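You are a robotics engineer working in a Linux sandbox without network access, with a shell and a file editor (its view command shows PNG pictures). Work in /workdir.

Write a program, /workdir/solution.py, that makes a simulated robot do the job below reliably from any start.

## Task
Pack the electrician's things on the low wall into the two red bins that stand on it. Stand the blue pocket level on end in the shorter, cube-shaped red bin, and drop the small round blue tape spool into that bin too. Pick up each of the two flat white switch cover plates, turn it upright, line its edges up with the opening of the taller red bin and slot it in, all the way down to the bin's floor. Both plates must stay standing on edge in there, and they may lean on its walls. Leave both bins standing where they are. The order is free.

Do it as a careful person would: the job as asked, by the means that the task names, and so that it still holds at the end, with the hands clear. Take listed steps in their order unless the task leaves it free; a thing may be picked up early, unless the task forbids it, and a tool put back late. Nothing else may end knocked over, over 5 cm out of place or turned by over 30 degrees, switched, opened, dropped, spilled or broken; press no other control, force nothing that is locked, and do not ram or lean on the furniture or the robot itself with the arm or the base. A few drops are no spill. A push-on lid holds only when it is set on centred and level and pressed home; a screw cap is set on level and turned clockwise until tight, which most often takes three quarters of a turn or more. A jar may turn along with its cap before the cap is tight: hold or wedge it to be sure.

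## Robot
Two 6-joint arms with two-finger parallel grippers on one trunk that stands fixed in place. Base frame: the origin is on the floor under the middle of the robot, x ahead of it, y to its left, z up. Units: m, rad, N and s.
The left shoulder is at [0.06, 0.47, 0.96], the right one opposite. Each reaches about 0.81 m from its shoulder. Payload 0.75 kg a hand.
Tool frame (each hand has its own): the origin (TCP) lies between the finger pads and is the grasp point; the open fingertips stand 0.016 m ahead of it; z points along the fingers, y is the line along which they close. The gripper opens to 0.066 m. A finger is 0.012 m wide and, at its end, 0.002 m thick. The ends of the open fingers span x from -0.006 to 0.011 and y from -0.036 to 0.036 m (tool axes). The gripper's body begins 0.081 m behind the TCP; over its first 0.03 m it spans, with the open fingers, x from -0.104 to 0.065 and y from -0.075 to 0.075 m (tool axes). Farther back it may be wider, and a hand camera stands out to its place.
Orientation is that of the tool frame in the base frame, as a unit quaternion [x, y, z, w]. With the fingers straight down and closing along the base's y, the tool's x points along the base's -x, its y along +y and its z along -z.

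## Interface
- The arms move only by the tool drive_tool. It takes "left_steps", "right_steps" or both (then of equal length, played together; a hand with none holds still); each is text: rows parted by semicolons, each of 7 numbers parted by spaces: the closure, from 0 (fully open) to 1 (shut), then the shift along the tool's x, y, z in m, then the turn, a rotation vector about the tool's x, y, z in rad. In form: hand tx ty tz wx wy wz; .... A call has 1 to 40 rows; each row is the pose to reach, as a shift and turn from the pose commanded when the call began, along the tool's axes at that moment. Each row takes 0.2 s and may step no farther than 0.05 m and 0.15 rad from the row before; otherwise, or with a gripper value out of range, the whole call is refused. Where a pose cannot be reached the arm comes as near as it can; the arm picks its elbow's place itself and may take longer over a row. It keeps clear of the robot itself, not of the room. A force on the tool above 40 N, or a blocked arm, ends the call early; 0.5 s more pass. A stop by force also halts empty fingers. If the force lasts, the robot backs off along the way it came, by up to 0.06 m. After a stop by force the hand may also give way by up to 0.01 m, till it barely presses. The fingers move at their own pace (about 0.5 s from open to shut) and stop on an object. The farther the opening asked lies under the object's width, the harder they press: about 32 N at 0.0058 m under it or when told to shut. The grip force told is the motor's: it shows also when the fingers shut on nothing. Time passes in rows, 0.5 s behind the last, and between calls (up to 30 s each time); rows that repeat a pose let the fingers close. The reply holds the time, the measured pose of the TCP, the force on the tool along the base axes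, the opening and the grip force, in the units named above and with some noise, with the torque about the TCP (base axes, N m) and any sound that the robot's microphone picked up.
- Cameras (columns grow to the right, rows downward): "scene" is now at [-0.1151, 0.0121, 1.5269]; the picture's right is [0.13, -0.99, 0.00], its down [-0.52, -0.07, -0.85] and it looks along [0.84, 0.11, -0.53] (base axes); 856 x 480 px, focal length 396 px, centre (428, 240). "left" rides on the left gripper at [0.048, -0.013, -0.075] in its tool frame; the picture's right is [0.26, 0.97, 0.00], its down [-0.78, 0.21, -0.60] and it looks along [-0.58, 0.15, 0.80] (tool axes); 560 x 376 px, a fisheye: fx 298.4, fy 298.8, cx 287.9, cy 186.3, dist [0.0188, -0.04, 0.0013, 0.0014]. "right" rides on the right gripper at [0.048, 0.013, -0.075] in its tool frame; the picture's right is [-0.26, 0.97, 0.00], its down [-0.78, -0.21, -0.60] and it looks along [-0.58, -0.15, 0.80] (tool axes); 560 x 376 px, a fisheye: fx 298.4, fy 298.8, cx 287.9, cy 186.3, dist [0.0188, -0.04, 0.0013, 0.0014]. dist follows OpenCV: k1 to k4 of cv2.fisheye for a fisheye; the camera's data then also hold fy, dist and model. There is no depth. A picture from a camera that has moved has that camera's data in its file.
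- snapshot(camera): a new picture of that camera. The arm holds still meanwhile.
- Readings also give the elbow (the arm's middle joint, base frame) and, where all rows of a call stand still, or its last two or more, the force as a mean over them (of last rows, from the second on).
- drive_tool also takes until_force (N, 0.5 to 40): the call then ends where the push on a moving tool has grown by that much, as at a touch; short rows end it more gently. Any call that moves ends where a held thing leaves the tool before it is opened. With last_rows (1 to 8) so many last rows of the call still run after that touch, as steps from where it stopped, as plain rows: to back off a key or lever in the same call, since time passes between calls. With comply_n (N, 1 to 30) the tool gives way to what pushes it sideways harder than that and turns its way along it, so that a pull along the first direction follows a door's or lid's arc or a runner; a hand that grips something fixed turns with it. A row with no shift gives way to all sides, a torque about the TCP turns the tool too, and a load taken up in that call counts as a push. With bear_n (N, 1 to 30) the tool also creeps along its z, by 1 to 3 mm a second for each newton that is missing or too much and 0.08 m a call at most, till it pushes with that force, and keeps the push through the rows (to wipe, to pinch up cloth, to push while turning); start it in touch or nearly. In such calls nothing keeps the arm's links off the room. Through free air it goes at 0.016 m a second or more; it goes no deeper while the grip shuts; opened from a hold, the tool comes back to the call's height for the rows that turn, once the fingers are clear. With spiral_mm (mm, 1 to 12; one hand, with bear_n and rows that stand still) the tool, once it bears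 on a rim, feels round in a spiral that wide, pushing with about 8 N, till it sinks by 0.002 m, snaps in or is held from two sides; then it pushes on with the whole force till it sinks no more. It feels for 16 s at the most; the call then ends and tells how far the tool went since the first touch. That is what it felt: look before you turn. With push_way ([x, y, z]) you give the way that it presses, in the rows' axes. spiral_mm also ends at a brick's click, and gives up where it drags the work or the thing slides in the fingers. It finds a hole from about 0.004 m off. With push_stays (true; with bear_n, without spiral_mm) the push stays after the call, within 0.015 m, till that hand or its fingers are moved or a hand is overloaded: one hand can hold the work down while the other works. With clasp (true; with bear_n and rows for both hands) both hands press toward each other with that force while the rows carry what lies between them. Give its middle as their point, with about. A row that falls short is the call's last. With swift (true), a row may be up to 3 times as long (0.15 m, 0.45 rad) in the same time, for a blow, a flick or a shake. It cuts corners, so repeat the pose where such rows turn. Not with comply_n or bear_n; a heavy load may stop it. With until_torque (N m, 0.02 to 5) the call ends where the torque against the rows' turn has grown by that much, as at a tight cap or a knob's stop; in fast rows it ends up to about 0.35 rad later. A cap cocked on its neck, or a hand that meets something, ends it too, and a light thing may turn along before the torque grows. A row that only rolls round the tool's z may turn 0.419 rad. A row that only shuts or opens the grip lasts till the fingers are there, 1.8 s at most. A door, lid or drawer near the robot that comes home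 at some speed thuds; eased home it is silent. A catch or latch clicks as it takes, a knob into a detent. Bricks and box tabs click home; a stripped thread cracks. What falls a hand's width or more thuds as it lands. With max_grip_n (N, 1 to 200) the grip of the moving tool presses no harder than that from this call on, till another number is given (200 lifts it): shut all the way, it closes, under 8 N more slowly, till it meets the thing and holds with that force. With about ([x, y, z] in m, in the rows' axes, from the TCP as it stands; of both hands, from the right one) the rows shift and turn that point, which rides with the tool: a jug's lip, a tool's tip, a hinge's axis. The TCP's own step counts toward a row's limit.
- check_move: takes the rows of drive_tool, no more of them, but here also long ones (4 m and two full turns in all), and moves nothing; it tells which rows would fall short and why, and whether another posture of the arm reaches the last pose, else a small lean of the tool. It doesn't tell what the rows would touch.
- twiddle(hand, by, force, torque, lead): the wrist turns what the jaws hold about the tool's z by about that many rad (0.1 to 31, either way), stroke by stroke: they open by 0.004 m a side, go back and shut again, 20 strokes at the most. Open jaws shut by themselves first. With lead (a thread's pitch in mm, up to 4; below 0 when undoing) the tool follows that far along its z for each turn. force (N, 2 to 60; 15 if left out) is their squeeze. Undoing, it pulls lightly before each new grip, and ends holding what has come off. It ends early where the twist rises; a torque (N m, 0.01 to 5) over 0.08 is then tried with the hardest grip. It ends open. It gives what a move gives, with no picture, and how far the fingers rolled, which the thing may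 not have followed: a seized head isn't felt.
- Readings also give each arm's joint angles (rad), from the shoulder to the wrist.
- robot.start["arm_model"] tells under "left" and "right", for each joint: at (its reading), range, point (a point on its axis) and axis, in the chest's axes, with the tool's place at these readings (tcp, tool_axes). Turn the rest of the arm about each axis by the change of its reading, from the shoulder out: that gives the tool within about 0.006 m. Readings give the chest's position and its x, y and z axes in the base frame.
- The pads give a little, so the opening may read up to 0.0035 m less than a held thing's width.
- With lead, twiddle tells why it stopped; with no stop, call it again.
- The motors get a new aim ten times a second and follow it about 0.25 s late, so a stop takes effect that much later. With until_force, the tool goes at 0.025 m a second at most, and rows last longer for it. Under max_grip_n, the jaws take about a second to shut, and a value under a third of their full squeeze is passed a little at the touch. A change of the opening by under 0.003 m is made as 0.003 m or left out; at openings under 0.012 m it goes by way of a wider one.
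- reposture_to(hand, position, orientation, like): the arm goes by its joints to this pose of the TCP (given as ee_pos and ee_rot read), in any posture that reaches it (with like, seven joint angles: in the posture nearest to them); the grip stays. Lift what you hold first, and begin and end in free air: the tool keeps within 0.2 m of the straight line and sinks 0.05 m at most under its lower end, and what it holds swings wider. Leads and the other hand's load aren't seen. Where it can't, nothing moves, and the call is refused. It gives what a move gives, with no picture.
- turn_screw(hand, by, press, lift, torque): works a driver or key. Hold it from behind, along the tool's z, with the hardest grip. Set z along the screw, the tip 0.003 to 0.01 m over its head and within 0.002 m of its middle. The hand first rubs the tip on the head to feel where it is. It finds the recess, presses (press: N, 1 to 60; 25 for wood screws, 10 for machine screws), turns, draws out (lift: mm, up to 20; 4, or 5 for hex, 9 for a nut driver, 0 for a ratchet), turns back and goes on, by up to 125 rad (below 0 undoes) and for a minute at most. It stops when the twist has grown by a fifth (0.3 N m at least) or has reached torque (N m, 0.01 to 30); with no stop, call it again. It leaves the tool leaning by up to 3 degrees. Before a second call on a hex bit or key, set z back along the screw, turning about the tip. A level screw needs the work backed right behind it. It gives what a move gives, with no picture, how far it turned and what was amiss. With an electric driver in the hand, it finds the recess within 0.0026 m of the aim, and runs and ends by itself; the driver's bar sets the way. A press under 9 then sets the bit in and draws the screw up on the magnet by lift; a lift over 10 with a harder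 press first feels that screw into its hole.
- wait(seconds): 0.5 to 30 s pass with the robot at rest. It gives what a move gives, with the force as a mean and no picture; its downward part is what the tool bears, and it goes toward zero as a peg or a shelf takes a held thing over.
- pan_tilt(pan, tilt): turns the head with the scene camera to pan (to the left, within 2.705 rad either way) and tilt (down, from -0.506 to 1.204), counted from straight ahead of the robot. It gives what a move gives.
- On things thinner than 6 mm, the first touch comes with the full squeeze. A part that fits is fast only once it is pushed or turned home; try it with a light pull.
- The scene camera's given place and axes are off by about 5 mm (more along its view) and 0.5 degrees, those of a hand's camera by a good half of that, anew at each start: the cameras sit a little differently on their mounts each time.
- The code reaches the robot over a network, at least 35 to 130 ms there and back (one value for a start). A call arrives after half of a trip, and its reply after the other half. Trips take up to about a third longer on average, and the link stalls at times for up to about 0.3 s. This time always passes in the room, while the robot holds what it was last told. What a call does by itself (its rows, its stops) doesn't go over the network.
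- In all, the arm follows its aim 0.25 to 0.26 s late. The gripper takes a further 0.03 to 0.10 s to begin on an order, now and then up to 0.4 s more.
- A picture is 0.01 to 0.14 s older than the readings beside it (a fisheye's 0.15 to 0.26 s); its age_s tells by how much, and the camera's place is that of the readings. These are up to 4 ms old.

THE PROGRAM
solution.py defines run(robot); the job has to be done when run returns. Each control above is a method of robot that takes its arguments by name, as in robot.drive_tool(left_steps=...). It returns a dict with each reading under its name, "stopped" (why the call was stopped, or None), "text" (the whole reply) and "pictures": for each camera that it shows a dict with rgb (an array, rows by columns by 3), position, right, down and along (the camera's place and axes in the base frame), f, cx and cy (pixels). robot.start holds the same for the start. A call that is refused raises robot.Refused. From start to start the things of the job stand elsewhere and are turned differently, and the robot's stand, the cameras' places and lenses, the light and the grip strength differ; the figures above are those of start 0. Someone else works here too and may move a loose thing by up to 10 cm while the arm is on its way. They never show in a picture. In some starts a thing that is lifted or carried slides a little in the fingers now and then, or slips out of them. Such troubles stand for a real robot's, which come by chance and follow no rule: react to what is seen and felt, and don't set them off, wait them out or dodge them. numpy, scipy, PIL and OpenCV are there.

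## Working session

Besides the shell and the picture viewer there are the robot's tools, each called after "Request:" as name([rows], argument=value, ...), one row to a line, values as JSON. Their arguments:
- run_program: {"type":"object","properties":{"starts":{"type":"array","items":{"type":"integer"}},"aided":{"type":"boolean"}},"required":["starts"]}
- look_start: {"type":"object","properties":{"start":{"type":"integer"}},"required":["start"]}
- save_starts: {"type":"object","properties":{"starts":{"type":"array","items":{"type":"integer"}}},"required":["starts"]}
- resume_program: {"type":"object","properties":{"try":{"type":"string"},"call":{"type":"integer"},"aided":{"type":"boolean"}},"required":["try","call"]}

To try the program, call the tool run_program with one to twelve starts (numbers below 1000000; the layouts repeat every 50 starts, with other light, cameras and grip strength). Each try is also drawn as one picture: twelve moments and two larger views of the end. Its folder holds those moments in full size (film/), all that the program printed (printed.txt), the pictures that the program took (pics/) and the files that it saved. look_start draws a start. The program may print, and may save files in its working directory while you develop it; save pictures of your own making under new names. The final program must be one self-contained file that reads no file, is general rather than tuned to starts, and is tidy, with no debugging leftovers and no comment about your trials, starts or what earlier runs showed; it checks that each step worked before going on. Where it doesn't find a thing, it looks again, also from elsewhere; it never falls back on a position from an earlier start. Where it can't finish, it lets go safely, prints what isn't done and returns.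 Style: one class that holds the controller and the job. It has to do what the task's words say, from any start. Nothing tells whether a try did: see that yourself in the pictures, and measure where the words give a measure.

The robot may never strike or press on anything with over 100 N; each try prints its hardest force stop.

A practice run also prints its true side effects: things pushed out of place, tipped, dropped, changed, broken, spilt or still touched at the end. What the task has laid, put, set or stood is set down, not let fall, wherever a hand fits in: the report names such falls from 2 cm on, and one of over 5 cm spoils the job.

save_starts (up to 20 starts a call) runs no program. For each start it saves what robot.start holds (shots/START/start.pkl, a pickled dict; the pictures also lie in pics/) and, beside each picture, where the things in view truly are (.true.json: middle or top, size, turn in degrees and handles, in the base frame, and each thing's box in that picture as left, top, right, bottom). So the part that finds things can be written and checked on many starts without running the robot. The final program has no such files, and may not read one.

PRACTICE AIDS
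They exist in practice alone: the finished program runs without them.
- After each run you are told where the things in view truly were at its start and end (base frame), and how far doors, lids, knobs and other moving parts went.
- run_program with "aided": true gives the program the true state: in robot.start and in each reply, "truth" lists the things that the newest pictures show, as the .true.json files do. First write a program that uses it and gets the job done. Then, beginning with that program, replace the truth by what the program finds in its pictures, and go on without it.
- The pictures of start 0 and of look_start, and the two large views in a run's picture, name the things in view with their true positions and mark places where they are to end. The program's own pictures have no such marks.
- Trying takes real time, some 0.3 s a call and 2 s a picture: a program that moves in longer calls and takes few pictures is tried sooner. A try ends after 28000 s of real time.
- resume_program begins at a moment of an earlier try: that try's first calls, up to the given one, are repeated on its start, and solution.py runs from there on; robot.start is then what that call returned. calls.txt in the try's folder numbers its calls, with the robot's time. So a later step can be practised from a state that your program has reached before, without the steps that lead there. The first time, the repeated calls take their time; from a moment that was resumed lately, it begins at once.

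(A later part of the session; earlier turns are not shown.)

```bash
cd /workdir; ls; ls dev; ls runs | tail -30; wc -l dev/p*.py; cat dev/build.sh
```

```text
__pycache__
dev
pics
runs
shots
solution.py
start0
bak
build.sh
devtools.py
e1.py
e2.py
e3.py
e4.py
e5.py
ed.py
full.py
harness.py
last.py
lean2.py
lean3.py
lean4.py
lean5.py
lean6.py
lean7.py
lean8.py
lean9.py
lean_sim.py
lib.py
off.py
offbak.py
p1_base.py
p2_ctrl.py
p3_job.py
p4_exec.py
p4_old.py
p5_run.py
rebuild.py
rel.py
sheet.py
show.sh
sum.sh
t1.py
t10.py
t11.py
t12.py
t13.py
t13b.py
t14.py
t15.py
t16.py
t17.py
t18.py
t19.py
t2.py
t20.py
t21.py
t22.py
t23.py
t24.py
t25.py
t26.py
t27.py
t28.py
t29.py
t3.py
t30.py
t31.py
t32.py
t33.py
t34.py
t35.py
t36.py
t37.py
t38.py
t39.py
t4.py
t40.py
t41.py
t42.py
t42b.py
t43.py
t44.py
t45.py
t46.py
t47.py
t48.py
t49.py
t5.py
t50.py
t51.py
t52.py
t53.py
t54.py
t55.py
t56.py
t57.py
t58.py
t6.py
t60.py
t61.py
t62.py
t63.py
t7.py
t70.py
t71.py
t72.py
t73.py
t74.py
t75.py
t76.py
t77.py
t78.py
t79.py
t8.py
t9.py
track.py
vis.py
vv.py
x1.py
x2.py
x3.py
x4.py
x6.py
x7.py
040_start104
040_start117
040_start137
040_start37
040_start51
040_start54
040_start66
040_start67
040_start87
041_start1
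041_start101
041_start117
041_start137
041_start37
041_start51
041_start66
041_start67
042_start137
042_start66
042_start67
043_start80
043_start81
043_start82
043_start83
043_start84
043_start85
043_start86
043_start87
043_start88
043_start89
   420 dev/p1_base.py
   649 dev/p2_ctrl.py
   372 dev/p3_job.py
   600 dev/p4_exec.py
   339 dev/p4_old.py
     4 dev/p5_run.py
  2384 total
#!/bin/bash
cd /workdir/dev
if [ "$1" = final ]; then cat p1_base.py p2_ctrl.py p3_job.py p4_exec.py p5_run.py > ../solution.py
else cat p1_base.py p2_ctrl.py p3_job.py p4_exec.py devtools.py harness.py $1 > ../solution.py; fi
python3 -m py_compile ../solution.py && wc -l ../solution.py
```

```bash
cd /workdir/runs/043_start84; ls; cat printed.txt | head -80; wc debug.txt
```

```text
calls.txt
debug.txt
film
film.png
log.pkl
pics
printed.txt
solution.py
v03_scene.jpg
v04_left.jpg
v05_left.jpg
v06_left.jpg
v07_left.jpg
v08_left.jpg
v09_left.jpg
v100_scene.jpg
v101_scene.jpg
v102_scene.jpg
v103_left.jpg
v104_left.jpg
v105_left.jpg
v106_right.jpg
v107_right.jpg
v108_right.jpg
v109_scene.jpg
v10_left.jpg
v110_scene.jpg
v111_scene.jpg
v112_scene.jpg
v11_scene.jpg
v12_left.jpg
v13_left.jpg
v14_scene.jpg
v15_scene.jpg
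v16_scene.jpg
v17_scene.jpg
v18_scene.jpg
v19_left.jpg
v20_left.jpg
v21_right.jpg
v22_right.jpg
v23_right.jpg
v24_right.jpg
v25_right.jpg
v26_right.jpg
v27_right.jpg
v28_scene.jpg
v29_scene.jpg
v30_scene.jpg
v31_scene.jpg
v32_right.jpg
v33_right.jpg
v34_scene.jpg
v35_right.jpg
v36_right.jpg
v37_scene.jpg
v38_right.jpg
v40_scene.jpg
v41_right.jpg
v42_right.jpg
v43_right.jpg
v44_right.jpg
v45_right.jpg
v46_right.jpg
v47_right.jpg
v48_right.jpg
v49_right.jpg
v50_right.jpg
v51_right.jpg
v52_right.jpg
v53_right.jpg
v54_right.jpg
v55_right.jpg
v56_right.jpg
v57_right.jpg
v58_scene.jpg
v59_scene.jpg
v60_scene.jpg
v61_scene.jpg
v63_scene.jpg
v64_right.jpg
v65_scene.jpg
v66_right.jpg
v67_right.jpg
v68_right.jpg
v69_left.jpg
v70_left.jpg
v71_left.jpg
v72_left.jpg
v73_left.jpg
v74_left.jpg
v75_scene.jpg
v76_left.jpg
v77_left.jpg
v78_scene.jpg
v79_scene.jpg
v80_scene.jpg
v81_scene.jpg
v82_scene.jpg
v83_left.jpg
v84_left.jpg
v85_left.jpg
v86_left.jpg
v87_left.jpg
v88_left.jpg
v90_scene.jpg
v91_scene.jpg
v92_scene.jpg
v93_scene.jpg
v94_right.jpg
v95_right.jpg
v96_right.jpg
v97_left.jpg
v98_left.jpg
v99_scene.jpg
Setback: the level has met something on its way down
Setback: the left hand finds no way to reach the cube bin
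Setback: the left hand finds no way to reach the cube bin
Setback: the left hand finds no way to reach the cube bin
Setback: the left hand finds no way to reach the cube bin
Setback: the right arm was stopped: stopped (right hand): the force on the tool passed its limit at 40 N (the readings are from after the stop); the commanded pose is now the measured one
Setback: the first plate isn't where it was
Setback: the level has met something on its way down
Setback: the left hand finds no way to reach the cube bin
Setback: the left hand finds no way to reach the cube bin
Setback: the left hand finds no way to reach the cube bin
Setback: the left hand finds no way to reach the cube bin
Setback: the cube bin isn't where it was
Setback: the cube bin isn't found
Setback: the cube bin isn't found
Setback: the cube bin isn't found
Setback: the cube bin isn't found
Not done: the level isn't packed.
Not done: the spool isn't packed.
calls 522 pictures 112 real 594 s sim 616.2
  212  2763 18338 debug.txt
```

```bash
cd /workdir/dev; cat p1_base.py
```

```text
"""Packs the level, the tape spool and both cover plates into the two red bins.

One Kalman filter holds the places of the things together with the errors of the cameras'
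mounts and of the arms' joints. It is fed by fitting the things' outlines to the pictures.
Every grasp and path is chosen by a search over a model of the hands and the things.
"""
import itertools
import math
from contextlib import suppress
from functools import lru_cache, partial
from types import SimpleNamespace as Record

import cv2
import numpy as np
from scipy.ndimage import gaussian_filter1d
from scipy.spatial import ConvexHull
from scipy.spatial.transform import Rotation

HANDS = ("left", "right")
DEG = math.pi / 180
X, Y, Z = np.eye(3)
WALL_TOP, WALL_WIDTH = 0.872, 0.116
BIN_FLOOR, BIN_WALL = 0.004, 0.003
FULL_GAP, PLATE_GAP = 0.066, 0.013
FINGERTIP = np.array([0.003, 0.0, 0.016])
CAMERA = np.array([0.048, 0.0, -0.075])
HEAD_TURNS = ((0, 0.75), (0.35, 0.85), (-0.35, 0.85), (0, 0.6))
JOINT_ERRORS = np.array([1, 1, 1.3, 3, 2.5, 3]) * DEG
WOOD = np.array([100.0, 82.0, 63.0])


# ---------------------------------------------------------------- rigid motions

def frame(position=(0, 0, 0), turn=(0, 0, 0)):
    """A pose from a position and a rotation vector."""
    pose = np.eye(4)
    pose[:3, :3] = cv2.Rodrigues(np.array(turn, float))[0]
    pose[:3, 3] = position
    return pose


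def spin(axis, angle):
    return frame(turn=axis * angle)


def turn_of(pose):
    return Rotation.from_matrix(pose[:3, :3]).as_rotvec()


def inverse(pose):
    result = np.eye(4)
    result[:3, :3] = pose[:3, :3].T
    result[:3, 3] = -pose[:3, 3] @ pose[:3, :3]
    return result


def carried(pose, points):
    return points @ pose[:3, :3].T + pose[:3, 3]


def between(a, b, share):
    step = inverse(a) @ b
    return a @ frame(step[:3, 3] * share, turn_of(step) * share)


def apart(a, b):
    """Distance and angle between two poses."""
    cosine = (np.sum(a[:3, :3] * b[:3, :3]) - 1) / 2
    return np.linalg.norm(a[:3, 3] - b[:3, 3]), math.acos(max(-1.0, min(1.0, cosine)))


def subdivided(poses, step, turn):
    """The poses with others put between them, at most step and turn apart."""
    path = [poses[0]]
    for a, b in zip(poses, poses[1:]):
        distance, angle = apart(a, b)
        count = max(1, math.ceil(max(distance / step, angle / turn)))
        path += [between(a, b, k / count) for k in range(1, count)] + [b]
    return path


def pointing(heading, tilt, roll=0.0):
    """Fingers tilted from straight down toward a heading; with no roll the camera is below."""
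    return spin(Z, heading) @ spin(Y, math.pi - tilt) @ spin(Z, roll)


def hanging(heading):
    """A thing's long axis straight down, with its width toward a heading."""
    return spin(Z, heading - math.pi / 2) @ spin(Y, math.pi / 2)


def heading_of(vector):
    return math.atan2(vector[1], vector[0])


def slant_of(pose):
    """How far a thing's long axis is from upright."""
    return math.acos(min(1.0, abs(pose[2, 0])))


def other_hand(hand):
    return HANDS[hand == "left"]


def wrapped(angle, period=2 * math.pi):
    return (angle + period / 2) % period - period / 2


def unit(vectors):
    return vectors / (np.linalg.norm(vectors, axis=-1, keepdims=True) + 1e-12)


# ---------------------------------------------------------------- solids

def box(low, high):
    return np.array(list(itertools.product(*zip(low, high))), float)


def ring(length, width, radius, z, steps=4):
    """Points round a rectangle with rounded corners."""
    points = []
    for k, (sx, sy) in enumerate(((1, 1), (-1, 1), (-1, -1), (1, -1))):
        for angle in np.linspace(k, k + 1, steps) * math.pi / 2:
            points.append([sx * (length / 2 - radius) + radius * math.cos(angle),
                           sy * (width / 2 - radius) + radius * math.sin(angle), z])
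    return np.array(points)


def solid(corners, spacing=0.007):
    """A convex solid, as its faces' planes and points along its edges."""
    hull = ConvexHull(corners)
    planes = np.unique(hull.equations.round(6), axis=0)
    touches = np.abs(corners @ planes[:, :3].T + planes[:, 3]) < 1e-5
    points = [corners[hull.vertices]]
    for i, j in itertools.combinations(hull.vertices, 2):
        if np.sum(touches[i] & touches[j]) >= 2:
            count = int(np.linalg.norm(corners[i] - corners[j]) / spacing) + 2
            points.append(np.linspace(corners[i], corners[j], count)[1:-1])
    return Record(points=np.vstack(points), planes=planes, counts=[len(planes)])


def joined(solids):
    return Record(points=np.vstack([s.points for s in solids]),
                  planes=np.vstack([s.planes for s in solids]),
                  counts=[n for s in solids for n in s.counts])


def placed(body, pose):
    normals = body.planes[:, :3] @ pose[:3, :3].T
    planes = np.column_stack([normals, body.planes[:, 3] - normals @ pose[:3, 3]])
    return Record(points=carried(pose, body.points), planes=planes, counts=body.counts)


def firsts(body):
    return np.cumsum([0] + body.counts[:-1])


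def clearance(a, b, limit=0.06):
    """About the distance between two bodies, up to limit; below zero where they overlap."""
    least = limit
    for one, other in ((a, b), (b, a)):
        low, high = other.points.min(0) - limit, other.points.max(0) + limit
        near = one.points[np.all((one.points > low) & (one.points < high), axis=1)]
        if len(near):
            heights = other.planes[:, :3] @ near.T + other.planes[:, 3:]
            least = min(least, min(part.max(0).min() for part in np.split(heights, firsts(other)[1:])))
    return least


def room(body, poses, obstacles, needed=-1.0, limit=0.02):
    """The least clearance of a body over some poses; it stops looking once under needed."""
    least = limit
    for pose in poses:
        least = min(least, clearance(placed(body, pose), obstacles, limit))
        if least <= needed:
            break
    return least


def first_hit(body, origin, rays, swell=0.0):
    """How far each ray runs till it meets the body, grown by swell."""
    height = (body.planes[:, :3] @ origin + body.planes[:, 3] - swell)[:, None]
    slope = body.planes[:, :3] @ rays.T + 1e-12
    run = -height / slope
    enters = np.maximum.reduceat(np.where(slope < 0, run, -np.inf), firsts(body))
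    leaves = np.minimum.reduceat(np.where(slope > 0, run, np.inf), firsts(body))
    return np.where((enters < leaves) & (enters > 0), enters, np.inf).min(0)


def bin_model(length, width, height):
    low, high = -height / 2, height / 2
    skins = [np.vstack([ring(length - 0.017, width - 0.017, 0.006, low),
                        ring(length - 0.010, width - 0.010, 0.009, low + 0.0035),
                        ring(length, width, 0.009, high - 0.004)]),
             np.vstack([ring(length + 0.006, width + 0.006, 0.012, z) for z in (high - 0.004, high - 0.001)])]
    half = np.array([length, width]) / 2
    parts = [box([*(0.006 - half), low], [*(half - 0.006), low + BIN_FLOOR])]
    for axis, side in itertools.product((0, 1), (-1, 1)):
        corners = []
        for z, outer, inner in ((low, -0.005, -0.005 - BIN_WALL), (high, 0.003, -BIN_WALL)):
            for out, along in itertools.product((outer, inner), (-1, 1)):
                corner = [0, 0, z]
                corner[axis] = side * (half[axis] + out)
                corner[1 - axis] = along * (half[1 - axis] + outer - 0.003)
                corners.append(corner)
        parts.append(np.array(corners))
    return Record(size=np.array([length, width, height]), colour="red", skins=skins,
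                  hulls=[solid(skin) for skin in skins], body=joined([solid(part) for part in parts]))


def block_model(length, width, height, radius, colour, grips, squeezes=(200,), steps=2):
    """A thing to pack, with the range that the opening reads on it and the grip's forces in turn."""
    skin = np.vstack([ring(length, width, radius, z, steps) for z in (-height / 2, height / 2)])
    return Record(size=np.array([length, width, height]), colour=colour, grips=grips, squeezes=squeezes,
                  skins=[skin], body=solid(skin))


MODELS = {"tall bin": bin_model(0.098, 0.088, 0.135),
          "cube bin": bin_model(0.100, 0.100, 0.095),
          "level": block_model(0.1695, 0.0315, 0.0215, 0.001, "blue", (0.026, 0.036)),
          "level on its side": block_model(0.1695, 0.0215, 0.0315, 0.001, "blue", (0.016, 0.025)),
          "spool": block_model(0.052, 0.052, 0.013, 0.0259, "blue", (0.036, 0.045), (5, 20), 6),
          "plate": block_model(0.114, 0.070, 0.0055, 0.0005, "pale", (0.002, 0.008))}

# Slices of a finger: z, x from and to, y from and to (counted from half the opening).
FINGER = ((0.016, -0.003, 0.009, 0.000, 0.002), (-0.030, -0.020, 0.020, 0.003, 0.023),
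          (-0.050, -0.027, 0.026, 0.004, 0.026), (-0.075, -0.027, 0.026, 0.005, 0.026))
# The corners between which the hand's camera sees a finger's outline.
FINGER_OUTLINE = np.array([[0.0129, 0.0126, -0.008], [0.0079, 0.0025, 0.016], [0.0079, 0.0001, 0.016],
                           [-0.0017, 0.0, 0.016], [-0.0102, 0.0023, -0.008]])


@lru_cache(maxsize=None)
def fingers_model(millimetres):
    return joined([solid(np.array([[x, side * (millimetres / 2000 + y), z]
                                   for z, x0, x1, y0, y1 in FINGER for x in (x0, x1) for y in (y0, y1)]))
                   for side in (-1, 1)])


@lru_cache(maxsize=None)
def palm_model(hand):
    """The gripper behind its fingers: rail, motor, wrist, the block on its back, the camera."""
    y = -0.013 if hand == "left" else 0.013
    block = np.array([[x, side, z] for side in (-0.026, 0.026)
                      for x, z in ((-0.100, -0.093), (-0.114, -0.122), (-0.075, -0.139), (-0.060, -0.110))])
    return joined([solid(part) for part in (
        box((-0.020, -0.076, -0.100), (0.017, 0.076, -0.074)),
        box((-0.041, -0.020, -0.140), (0.030, 0.020, -0.086)),
        box((-0.045, -0.045, -0.225), (0.045, 0.045, -0.135)), block,
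        box((0.015, y - 0.013, -0.095), (0.065, y + 0.013, -0.072)))])


@lru_cache(maxsize=None)
def hand_model(hand, millimetres):
    return joined([fingers_model(millimetres), palm_model(hand)])


WALL = solid(box((0, -1, -WALL_TOP), (WALL_WIDTH, 1, 0)), 0.012)
LINK = solid(box((-0.04, -0.04, -0.03), (0.04, 0.04, 0.32)), 0.03)


# ---------------------------------------------------------------- pictures

def project(lens, camera, points):
    """Pixels of points in the base frame."""
    local = carried(inverse(camera), points)
    if lens.dist is None:
        return local[:, :2] / np.maximum(local[:, 2:], 1e-3) * lens.focal + lens.centre
    radius = np.hypot(local[:, 0], local[:, 1]) + 1e-12
    angle = np.arctan2(radius, local[:, 2])
    bent = angle * np.polyval([*lens.dist[::-1], 1], np.minimum(angle, 1.4) ** 2)
    return local[:, :2] * (bent / radius)[:, None] * lens.focal + lens.centre


def rays_of(lens, camera, pixels):
    """Directions of pixels in the base frame."""
    flat = (pixels - lens.centre) / lens.focal
    if lens.dist is None:
        return unit(np.column_stack([flat, np.ones(len(flat))])) @ camera[:3, :3].T
    angle = bent = np.hypot(flat[:, 0], flat[:, 1]) + 1e-12
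    for _ in range(8):
        angle = bent / np.polyval([*lens.dist[::-1], 1], angle ** 2)
    return np.column_stack([flat * (np.sin(angle) / bent)[:, None], np.cos(angle)]) @ camera[:3, :3].T


def sampled(image, pixels):
    return cv2.remap(image, pixels.astype(np.float32), None, cv2.INTER_LINEAR)


def ramp(value, low, high):
    return np.clip((value - low) / (high - low), 0, 1)


def tinge(colour, rgb):
    """How much of red or blue is left in pixels, also under a sheen."""
    return rgb @ np.array([1, -2, 1] if colour == "red" else [-1, 0, 1], np.float32) / (rgb.sum(-1) + 20)


def likeness(colour, rgb):
    """How much pixels look like a colour, from 0 to 1."""
    total = rgb.sum(-1) + 20
    if colour == "red":
        return ramp(np.minimum(tinge(colour, rgb), (rgb[..., 0] - rgb[..., 1]) / total), 0.08, 0.18)
    if colour == "blue":
        return ramp((rgb[..., 2] - rgb[..., 0]) / total, 0.07, 0.18)
    return ramp(np.abs(rgb[..., 0] - rgb[..., 2]) / total, 0.115, 0.07) * ramp(total, 170, 320)


def silhouette(eye, corners, focal):
    """Points along the outline of a convex solid, and the outline's direction at each."""
    sights = corners - eye
    along = unit(sights.mean(0))
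    across = unit(np.cross(along, [0.3, 0.9, 0.1]))
    flat = sights @ np.array([across, np.cross(along, across)]).T / np.maximum(sights @ along, 1e-3)[:, None]
    rim = corners[cv2.convexHull(flat.astype(np.float32), returnPoints=False)[:, 0]]
    edges = np.roll(rim, -1, 0) - rim
    middles = rim + edges / 2 - eye
    lengths = focal * np.linalg.norm(np.cross(edges, middles), axis=1) / np.sum(middles ** 2, 1) + 1e-6
    ends = np.cumsum(lengths)
    count = int(np.clip(ends[-1] / 3, 24, 160))
    runs = (np.arange(count) + 0.5) * ends[-1] / count
    k = np.searchsorted(ends, runs)
    return rim[k] + edges[k] * (1 - (ends[k] - runs) / lengths[k])[:, None], unit(edges[k])


def skins_in(view, model):
    """The solids that make up a thing's outline; from the head, only the spool's upper flange shows blue."""
    if model is MODELS["spool"] and view.camera == "scene":
        return [np.maximum(model.skins[0], [-1, -1, model.size[2] / 2 - 0.002])]
    return model.skins


def find_edges(view, pixels, normals, colour, reach):
    """Where, along each outward normal, a patch of that colour ends, how plainly, and if there is light to tell."""
    offsets = np.arange(-reach - 4, reach + 4.01, 0.5)
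    line = pixels[:, None] + normals[:, None] * offsets[:, None]
    tangents = (normals[:, ::-1] * [1, -1])[:, None]
    rgb = gaussian_filter1d(sum(sampled(view.image, line + k * tangents) for k in (-1, 0, 1)) / 3, 1.2, axis=1)
    free = sampled(view.free, line) > 0.99
    inside, outside, offsets = rgb[:, 4:-12], rgb[:, 12:-4], offsets[8:-8]
    step = np.linalg.norm(inside - outside, axis=-1) + 1e-6
    brighter = (outside - inside).sum(-1) / ((outside + inside).sum(-1) + 20)
    if colour == "wall":
        score = ramp(brighter, 0.05, 0.3) * ramp(outside.sum(-1), 280, 420)
    elif colour == "dark":
        score = ramp(brighter, 0.03, 0.45)
    elif colour == "pale":
        score = likeness(colour, inside) * ramp(step / (np.linalg.norm(inside, axis=-1) + 10), 0.04, 0.3)
        score *= np.where(brighter > 0, 0.6, 1)
    else:
        within, without = tinge(colour, inside), tinge(colour, outside)
        faint = ramp(within - without, 0.02, 0.08) * ramp(within, 0.0, 0.04) * ramp(without, 0.14, 0.07)
        score = np.maximum(likeness(colour, inside) - likeness(colour, outside), 0.5 * faint * ramp(step, 6, 16))
    score = score * free[:, 2:-14] * free[:, 14:-2]
    fall, way = -np.gradient(rgb, axis=1), (inside - outside) / step[..., None]
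    sharpness = np.clip((fall[:, 8:-8] * way).sum(-1) / step, 0, 0.3)
    best = np.argmax(score * (1 + 2 * sharpness) * np.exp(-0.5 * (offsets / reach) ** 2), axis=1)
    rows, around = np.arange(len(best)), np.arange(-4, 5)
    peak = (fall[rows[:, None], best[:, None] + 8 + around] * way[rows, best][:, None]).sum(-1)
    peak = np.maximum(peak - 0.4 * peak.max(1, keepdims=True), 0) + 1e-9
    lit = inside[:, len(offsets) // 2].sum(-1) > (150 if colour == "pale" else 60)
    lit |= outside[:, len(offsets) // 2].sum(-1) > 150
    return offsets[best] + peak @ around / 2 / peak.sum(1), score[rows, best], lit


def verdict(agreement, telling, leverage):
    """How well an outline's telling points agree with a picture: all of them, and those that fix the worse axis."""
    match = agreement[telling].mean() if telling.any() else 0.0
    weights = ramp(np.abs(leverage[telling]), 0.15, 0.5)
    return Record(match=match, shown=int(telling.sum()),
                  worst=((agreement[telling] @ weights + 4 * match) / (weights.sum(0) + 4)).min())


def blot_match(likely, outline, reach):
    """Slides an outline over a map; gives the scores of the shifts, and the shifts."""
    corner = np.floor(outline.min(0)).astype(int) - 5
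    size = np.ceil(outline.max(0)).astype(int) + 6 - corner
    inside = np.zeros(size[::-1], np.uint8)
    cv2.fillConvexPoly(inside, cv2.convexHull(np.round((outline - corner) * 16).astype(np.int32)), 1, shift=4)
    border = cv2.dilate(inside, np.ones((5, 5), np.uint8)) - inside
    kernel = (inside / inside.sum() - 0.7 * border / border.sum()).astype(np.float32)
    columns, rows = (np.arange(c - reach, c + s + reach) for c, s in zip(corner, size))
    patch = sampled(likely, np.dstack(np.meshgrid(columns, rows)))
    shifts = np.dstack(np.meshgrid(*[np.arange(-reach, reach + 1)] * 2)).reshape(-1, 2)
    return cv2.matchTemplate(patch, kernel, cv2.TM_CCORR).ravel(), shifts


def best_of(candidates, rate, enough, least):
    """The candidate whose clearance, counted up to enough, most outweighs its cost.

    Candidates are pairs of a cost (in metres of clearance) and a choice. rate gets a choice and
    the clearance that it needs to win; it gives a record with a clearance, or None.
    """
    best = None
    for cost, choice in sorted(candidates, key=lambda pair: pair[0]):
        needed = max(least, best.score + cost) if best else least
        if needed >= enough:
            break
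        rated = rate(choice, needed)
        if rated and rated.clearance > needed:
            rated.score = min(rated.clearance, enough) - cost - getattr(rated, "cost", 0)
            if not best or rated.score > best.score:
                best = rated
    return best


def choices(*options):
    """Every combination of options, each a mapping from a value to its cost, as candidates."""
    return [(sum(option[value] for option, value in zip(options, choice)), choice)
            for choice in itertools.product(*options)]


def costs(values, rate, best=0):
    return {value: rate * abs(value - best) for value in values}


class Setback(Exception):
    """A step didn't work; the scene has to be looked at afresh."""
```

```bash
cd /workdir/dev; sed -n 1,330p p2_ctrl.py
```

```text
class Packer:
    """The controller and the job."""

    MOUNT = {"scene": slice(0, 6), "left": slice(6, 12), "right": slice(12, 18)}
    JOINTS = {"left": slice(18, 24), "right": slice(24, 30)}
    NAMES = ("wall", "tall bin", "cube bin", "level", "spool", "first plate", "second plate")

    def __init__(self, robot):
        self.robot = robot
        self.reading = robot.start
        self.arms = {hand: self.read_arm(hand) for hand in HANDS}
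        self.angles = {hand: self.read_joints(hand) for hand in HANDS}
        self.things = {name: Record(name=name, model=MODELS.get("plate" if "plate" in name else name),
                                    slot=slice(30 + 6 * k, 36 + 6 * k), pose=None, holder=None,
                                    packed=False, done=False, least=0.45, searches=0, missed=None, touched=False,
                                    was_at=None, lay_at=None, hold=None, stand=None, inside=None)
                       for k, name in enumerate(self.NAMES)}
        self.wall, self.tall, self.cube, self.level, self.spool, *self.plates = self.things.values()
        spread = [0.005] * 3 + [0.6 * DEG] * 3 + ([0.002, 0.002, 0.004] + [0.35 * DEG] * 3) * 2
        spread += [*JOINT_ERRORS] * 2 + [0] * 6 * len(self.things)
        self.state = np.zeros(len(spread))
        self.covariance = np.diag(np.square(spread))
        self.gains, self.holds = {}, self.plate_holds()
        self.span, self.clutter = (0.0, 0.0), []
        self.upset = False

    # ------------------------------------------------------------ the arms' geometry

    def read_arm(self, hand):
        model = self.robot.start["arm_model"][hand]
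        shoulder, elbow, wrist = (np.array(model["point"][k]) for k in (1, 3, 5))
        upper, fore = elbow - shoulder, wrist - elbow
        limits, q = np.delete(np.array(model["range"]), 2, 0), np.delete(self.reading[f"{hand}_joint angles"], 2)
        return Record(shoulder=shoulder + np.round(self.reading["chest position"], 3),
                      upper=np.linalg.norm(upper), fore=np.linalg.norm(fore),
                      palm=np.linalg.norm(model["tcp"] - wrist),
                      crook=model["at"][3] - math.acos(unit(upper) @ unit(fore)),
                      sense=model["axis"][0][2], low=limits[:, 0] + 0.02, high=limits[:, 1] - 0.02,
                      aim=None, goal=q, ways=np.zeros(6), trim=np.zeros(6),
                      gap=FULL_GAP, calibrated_at=q, way_out=[], calibrated=False, side=1)

    def read_joints(self, hand):
        """The joint readings, refined by the finer reading of the tool's position."""
        q = np.delete(self.reading[f"{hand}_joint angles"], 2)
        here = self.links(hand, q)[2][:3, 3]
        slope = np.array([self.links(hand, q + 1e-5 * way)[2][:3, 3] - here for way in np.eye(6)]).T * 1e5
        return q + np.linalg.pinv(slope, rcond=0.1) @ (self.reading[f"{hand}_ee_pos"] - here)

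    def links(self, hand, q):
        """Poses of the upper arm, the forearm and the tool."""
        arm = self.arms[hand]
        upper = frame(arm.shoulder, Z * arm.sense * q[0]) @ spin(Y, q[1] + arm.crook)
        fore = upper @ frame(Z * arm.upper, Y * (q[2] - arm.crook))
        wrist = fore @ frame(Z * arm.fore, Z * arm.sense * q[3]) @ spin(Y, q[4])
        return upper, fore, wrist @ frame(Z * arm.palm, Z * arm.sense * q[5])

    def tool_at(self, hand, q, state=None):
        """Where the tool truly is when the joints read q."""
        return self.links(hand, q + (self.state if state is None else state)[self.JOINTS[hand]])[2]

    def tool(self, hand):
        return self.tool_at(hand, self.angles[hand])

    def postures(self, hand, pose):
        """The joint readings that put the tool at a pose."""
        arm = self.arms[hand]
        wrist = pose[:3, 3] - pose[:3, 2] * arm.palm - arm.shoulder
        cosine = (wrist @ wrist - arm.upper ** 2 - arm.fore ** 2) / (2 * arm.upper * arm.fore)
        if not -0.99 < cosine < math.cos(0.12):
            return []
        bend, heading = math.acos(cosine), heading_of(wrist)
        lean = (math.atan2(math.hypot(wrist[0], wrist[1]), wrist[2])
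                - math.atan2(arm.fore * math.sin(bend), arm.upper + arm.fore * cosine))
        rest = (spin(Z, heading) @ spin(Y, lean + bend))[:3, :3].T @ pose[:3, :3]
        found = []
        for flip in (1, -1):
            q = np.array([arm.sense * heading, lean - arm.crook, bend + arm.crook,
                          arm.sense * math.atan2(flip * rest[1, 2], flip * rest[0, 2]),
                          flip * math.acos(max(-1.0, min(1.0, rest[2, 2]))),
                          arm.sense * math.atan2(flip * rest[2, 1], -flip * rest[2, 0])])
            q -= self.state[self.JOINTS[hand]]
            if np.all(q > arm.low) and np.all(q < arm.high):
                found.append(q)
        return found

    def posture(self, hand, pose, near):
        return min(self.postures(hand, pose), key=lambda q: np.abs(q - near).sum(), default=None)

    def trace(self, hand, poses, start):
        """Joint readings along a path from a posture, or None if the arm can't follow it."""
        path = [start]
        for pose in poses:
            q = self.posture(hand, pose, path[-1])
            if q is None or np.abs(q - path[-1]).max() > 0.7:
                return None
            path.append(q)
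        return path[1:]

    def entry(self, hand, poses):
        """The easiest posture from which the arm can follow a path, with its cost, or None."""
        arm, path = self.arms[hand], subdivided(poses, 0.025, 0.2)
        traces = [self.trace(hand, path, q) for q in self.postures(hand, poses[0])]
        entries = [Record(q=trace[0], cost=max(self.strain(hand, q) for q in trace)) for trace in traces
                   if trace and all(q[2] > arm.crook + 0.3 and self.leeway(hand, q) > 0.05 for q in trace)]
        return min(entries, key=lambda entry: entry.cost, default=None)

    def leeway(self, hand, q):
        """How far the joints are from the ends of their ranges."""
        return min(np.min(q - self.arms[hand].low), np.min(self.arms[hand].high - q))

    def strain(self, hand, q):
        """A cost for postures that are twisted, stretched or near the wrist's dead point."""
        return (0.0004 * abs(q[3]) + 0.0001 * abs(q[5]) + 0.01 * max(0, 0.3 - abs(q[4]))
                + 0.01 * max(0, 0.5 - q[2] + self.arms[hand].crook) + 0.01 * max(0, 0.29 - self.leeway(hand, q)))

    # ------------------------------------------------------------ what stands in the way

    def place(self, thing):
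        return self.tool(thing.holder) @ thing.pose if thing.holder else thing.pose

    def held(self, hand):
        return next((thing for thing in self.things.values() if thing.holder == hand), None)

    def obstacles(self, *but, wall=True):
        bodies = [placed(thing.model.body, thing.pose) for thing in self.things.values()
                  if thing.pose is not None and not thing.holder and thing is not self.wall
                  and not any(thing is other for other in but)]
        if wall:
            bodies.append(placed(WALL, self.wall.pose))
        return joined(bodies + self.clutter)

    def fence_off(self):
        """Keeps the hands away from whatever stands on the wall beyond the job's things."""
        for thing in self.things.values():
            if thing.model and thing.pose is not None and not thing.holder:
                along = placed(thing.model.body, thing.pose).points[:, 1]
                self.span = min(self.span[0], along.min()), max(self.span[1], along.max())
        near = self.wall.pose[0, 3]
        self.clutter = [solid(box((near - 0.01, end + side * start, WALL_TOP),
                                  (near + WALL_WIDTH + 0.01, end + side * 0.5, WALL_TOP + height)), 0.015)
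                        for side, end in zip((-1, 1), self.span) for start, height in ((0.006, 0.075), (0.13, 0.35))]

    # ------------------------------------------------------------ moving

    def lag(self, hand, q, ways):
        """How far the joints come to rest beyond their aim, by weight and by friction."""
        upper, fore, tool = self.links(hand, q)
        out = unit(np.cross(upper[:3, 1], Z))
        wrist = tool[:3, 3] - tool[:3, 2] * self.arms[hand].palm
        elbow_out, wrist_out, tool_out = ((point - upper[:3, 3]) @ out for point in (fore[:3, 3], wrist, tool[:3, 3]))
        at_shoulder = 0.010 * elbow_out + 0.022 * wrist_out + 0.018 * tool_out + 0.005
        at_elbow = 0.008 * (wrist_out + tool_out - 2 * elbow_out)
        sag = np.array([0, at_shoulder, at_elbow, 0, 0.02 * (tool_out - wrist_out), 0])
        return sag - ways * np.array([0.002, 0.68 * at_shoulder, 0.005, 0.003, 0.004, 0.005])

    def aim_for(self, hand, q):
        """The joint aims that bring the arm from its last goal to q."""
        arm = self.arms[hand]
        arm.ways = np.where(np.abs(q - arm.goal) > 0.001, np.sign(q - arm.goal), arm.ways)
        arm.goal = q
        return q + arm.trim - self.lag(hand, q, arm.ways)

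    def order(self, control, **arguments):
        reply = getattr(self.robot, control)(**arguments)
        if "left_ee_pos" in reply:
            self.reading = reply
            self.angles = {hand: self.read_joints(hand) for hand in HANDS}
        return reply

    def drive(self, hand, aims, **options):
        """Sends tool poses as rows, with the opening last asked for."""
        arm = self.arms[hand]
        aims = subdivided([arm.aim] + aims, 0.045, 0.14)[1:]
        for k in range(0, len(aims), 40):
            steps = [inverse(arm.aim) @ aim for aim in aims[k:k + 40]]
            rows = [[1 - arm.gap / FULL_GAP, *step[:3, 3], *turn_of(step)] for step in steps]
            text = "; ".join(" ".join(f"{value:.5f}" for value in row) for row in rows)
            reply = self.order("drive_tool", **{f"{hand}_steps": text}, **options)
            arm.aim = arm.aim @ steps[-1]
            if reply["stopped"]:
                self.lose_aim(hand)
                raise Setback(f"the {hand} arm was stopped: {reply['stopped']}")

    def lose_aim(self, hand):
        """After a stop the arm aims at about where it is."""
        arm = self.arms[hand]
        arm.goal, arm.ways, arm.trim = self.angles[hand], np.zeros(6), np.zeros(6)
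        arm.aim = self.links(hand, arm.goal - self.lag(hand, arm.goal, arm.ways))[2]

    def glide(self, hand, postures):
        """Drives through postures that lie close together.

        In a nearly straight arm the joints' friction can read as a force that stops
        the call. The rest of the way is then gone by the joints.
        """
        arm = self.arms[hand]
        aims = [self.links(hand, self.aim_for(hand, q))[2] for q in postures]
        try:
            self.drive(hand, aims + aims[-1:])
        except Setback as setback:
            if "force" not in str(setback) or arm.goal[2] > arm.crook + 0.55:
                raise
            reached = np.argmin(np.abs(np.array(postures) - arm.goal).sum(1))
            for q in postures[reached + 1:] or postures[-1:]:
                self.swing(hand, q)

    def follow(self, hand, poses, speed=0.08):
        """Moves the tool along straight lines through the poses."""
        arm = self.arms[hand]
        path = subdivided([self.tool_at(hand, arm.goal)] + poses, speed * 0.2, speed * 1.2)
        postures = self.trace(hand, [between(*path[:2], 0.3), *path[1:]], arm.goal)
        if postures is None:
            raise Setback(f"a path is out of the {hand} arm's reach")
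        self.glide(hand, postures)

    def settle(self, hand, tolerance=0.002):
        """Corrects the aim till the readings are at the goal."""
        arm = self.arms[hand]
        for _ in range(3):
            q = self.angles[hand]
            distance, angle = apart(self.tool_at(hand, q), self.tool_at(hand, arm.goal))
            if distance < tolerance and angle < 8 * tolerance:
                return
            short = np.where(np.abs(arm.goal - q) > 0.002, arm.goal - q, 0)
            onward = short * arm.ways >= 0
            arm.trim = np.clip(arm.trim + np.where(onward, 0.8, 0.4) * short, -0.02, 0.02)
            arm.ways = np.where(onward | (np.abs(short) < 0.004), arm.ways, -arm.ways)
            self.glide(hand, [arm.goal])

    def set_gap(self, hand, gap, **options):
        arm = self.arms[hand]
        arm.gap = gap
        self.drive(hand, [arm.aim] * 3, **options)

    def swing(self, hand, q, stride=0.9):
        """Moves by the joints, in stretches short enough to stay on the planned path.

        A shoulder that turns back has its friction taken up first, or the tool would dip as it sets off.
        """
        arm = self.arms[hand]
        start = arm.goal
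        count = max(1, math.ceil(np.max(np.abs(q - start) * [1, 1, 1, 0.7, 1, 0.4]) / stride))
        arm.trim = np.zeros(6)
        turns_back = arm.ways[1] > 0 and q[1] < start[1] - 0.03
        if turns_back:
            arm.ways[1] = -1
        for k in range(0 if turns_back else 1, count + 1):
            reached, stop = arm.goal, start + (q - start) * k / count
            aim = self.aim_for(hand, stop)
            pose = self.links(hand, aim)[2]
            try:
                reply = self.order("reposture_to", hand=hand, position=pose[:3, 3].tolist(),
                                   orientation=Rotation.from_matrix(pose[:3, :3]).as_quat().tolist(),
                                   like=np.insert(aim, 2, 0).tolist())
            except self.robot.Refused as refusal:
                arm.goal = reached
                if stride < 0.15:
                    raise Setback(f"the {hand} arm refused a move: {refusal}") from None
                self.swing(hand, stop, stride / 2.5)
                continue
            arm.aim = pose
            if reply["stopped"]:
                self.lose_aim(hand)
                raise Setback(f"the {hand} arm was stopped: {reply['stopped']}")

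    def hops(self, hand, start, goal, point):
        """Ways from start to goal that keep a point of the tool, as seen from above, on the line between."""
        arm = self.arms[hand]

        def spot(q):
            return carried(self.tool_at(hand, q), point)

        def bent(q, target):
            for _ in range(5):
                slope = np.array([spot(q + 1e-4 * way) - spot(q) for way in np.eye(6)[:3]]).T * 1e4
                q = q + np.r_[np.clip(np.linalg.pinv(slope, rcond=0.05) @ (target - spot(q)), -0.3, 0.3), 0, 0, 0]
                q = np.clip(q, np.maximum(arm.low, [-9, -9, arm.crook + 0.3, -9, -9, -9]), arm.high)
            return q

        a, b, found = spot(start), spot(goal), []
        shares = np.linspace(0, 1, max(5, math.ceil(np.abs(goal - start).max() / 0.6) + 2))[1:-1]
        rises = ((0, 2), (0, 1), (0, 0.5), (0.03, 0.5), (0.06, 0.5), (0.1, 0.5))
        for (up, power), (sets_off, arrives) in itertools.product(rises, ((0, 1), (0.3, 1), (0.2, 0.75))):
            targets = [a + (b - a) * [s, ramp(s, sets_off, arrives), s ** power] + Z * up * math.sin(math.pi * s) ** 0.5
                       for s in shares]
            found.append((0.05 * up + 0.002 * (2 - power),
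                          [bent(start + (goal - start) * s, target) for s, target in zip(shares, targets)]))
        return found

    def route(self, hand, start, goal):
        """Postures from start to goal between which the hand and its load stay clear."""
        obstacles, load = self.obstacles(), self.held(hand)
        model = hand_model(hand, round(max(self.arms[hand].gap, self.reading[f"{hand}_finger_gap"]) * 1000))
        if load:
            model = joined([model, placed(load.model.body, load.pose)])

        def room_at(q):
            return clearance(placed(model, self.tool_at(hand, q)), obstacles, 0.04)

        def detours(q):
            shifts = ((0, 0.05), (0, 0.1), (0, 0.16), (0.06, 0.03), (0.06, 0.1), (0.13, 0.06), (0.2, 0.15))
            moved = [(back, up, self.posture(hand, frame((-back, 0, up)) @ self.tool_at(hand, q), q))
                     for back, up in shifts]
            return [(0.02 * up + 0.04 * back, via) for back, up, via in moved if via is not None]

        @lru_cache(maxsize=None)
        def stretch(a, b):
            a, b = np.array(a), np.array(b)
            count = math.ceil(np.abs(b - a) @ [0.6, 0.6, 0.5, 0.2, 0.3, 0.12] / 0.04) + 2
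            return min(room_at(q) for q in np.linspace(a, b, count))

        def rate(vias, _):
            stops = [tuple(q) for q in (start, *vias, goal)]
            return Record(stops=[*vias, goal], clearance=min(map(stretch, stops, stops[1:])))

        first, middle, last = detours(start), detours((start + goal) / 2), detours(goal)
        candidates = [(0, [])] + [(cost, [via]) for cost, via in first + middle + last]
        candidates += [(a + b, [one, two]) for (a, one), (b, two) in itertools.product(first, last)]
        if load and np.abs(goal - start).max() > 0.25:
            candidates = [(cost + 0.012, vias) for cost, vias in candidates]
            candidates += self.hops(hand, start, goal, load.pose[:3, 3])
        enough = min(0.035, room_at(start), room_at(goal))
        best = best_of(candidates, rate, enough, min(0.012, enough - 0.004))
        if not best:
            raise Setback(f"no clear way for the {hand} arm")
        return best.stops

    def travel(self, hand, q):
        for stop in self.route(hand, self.arms[hand].goal, q):
            self.swing(hand, stop)
```

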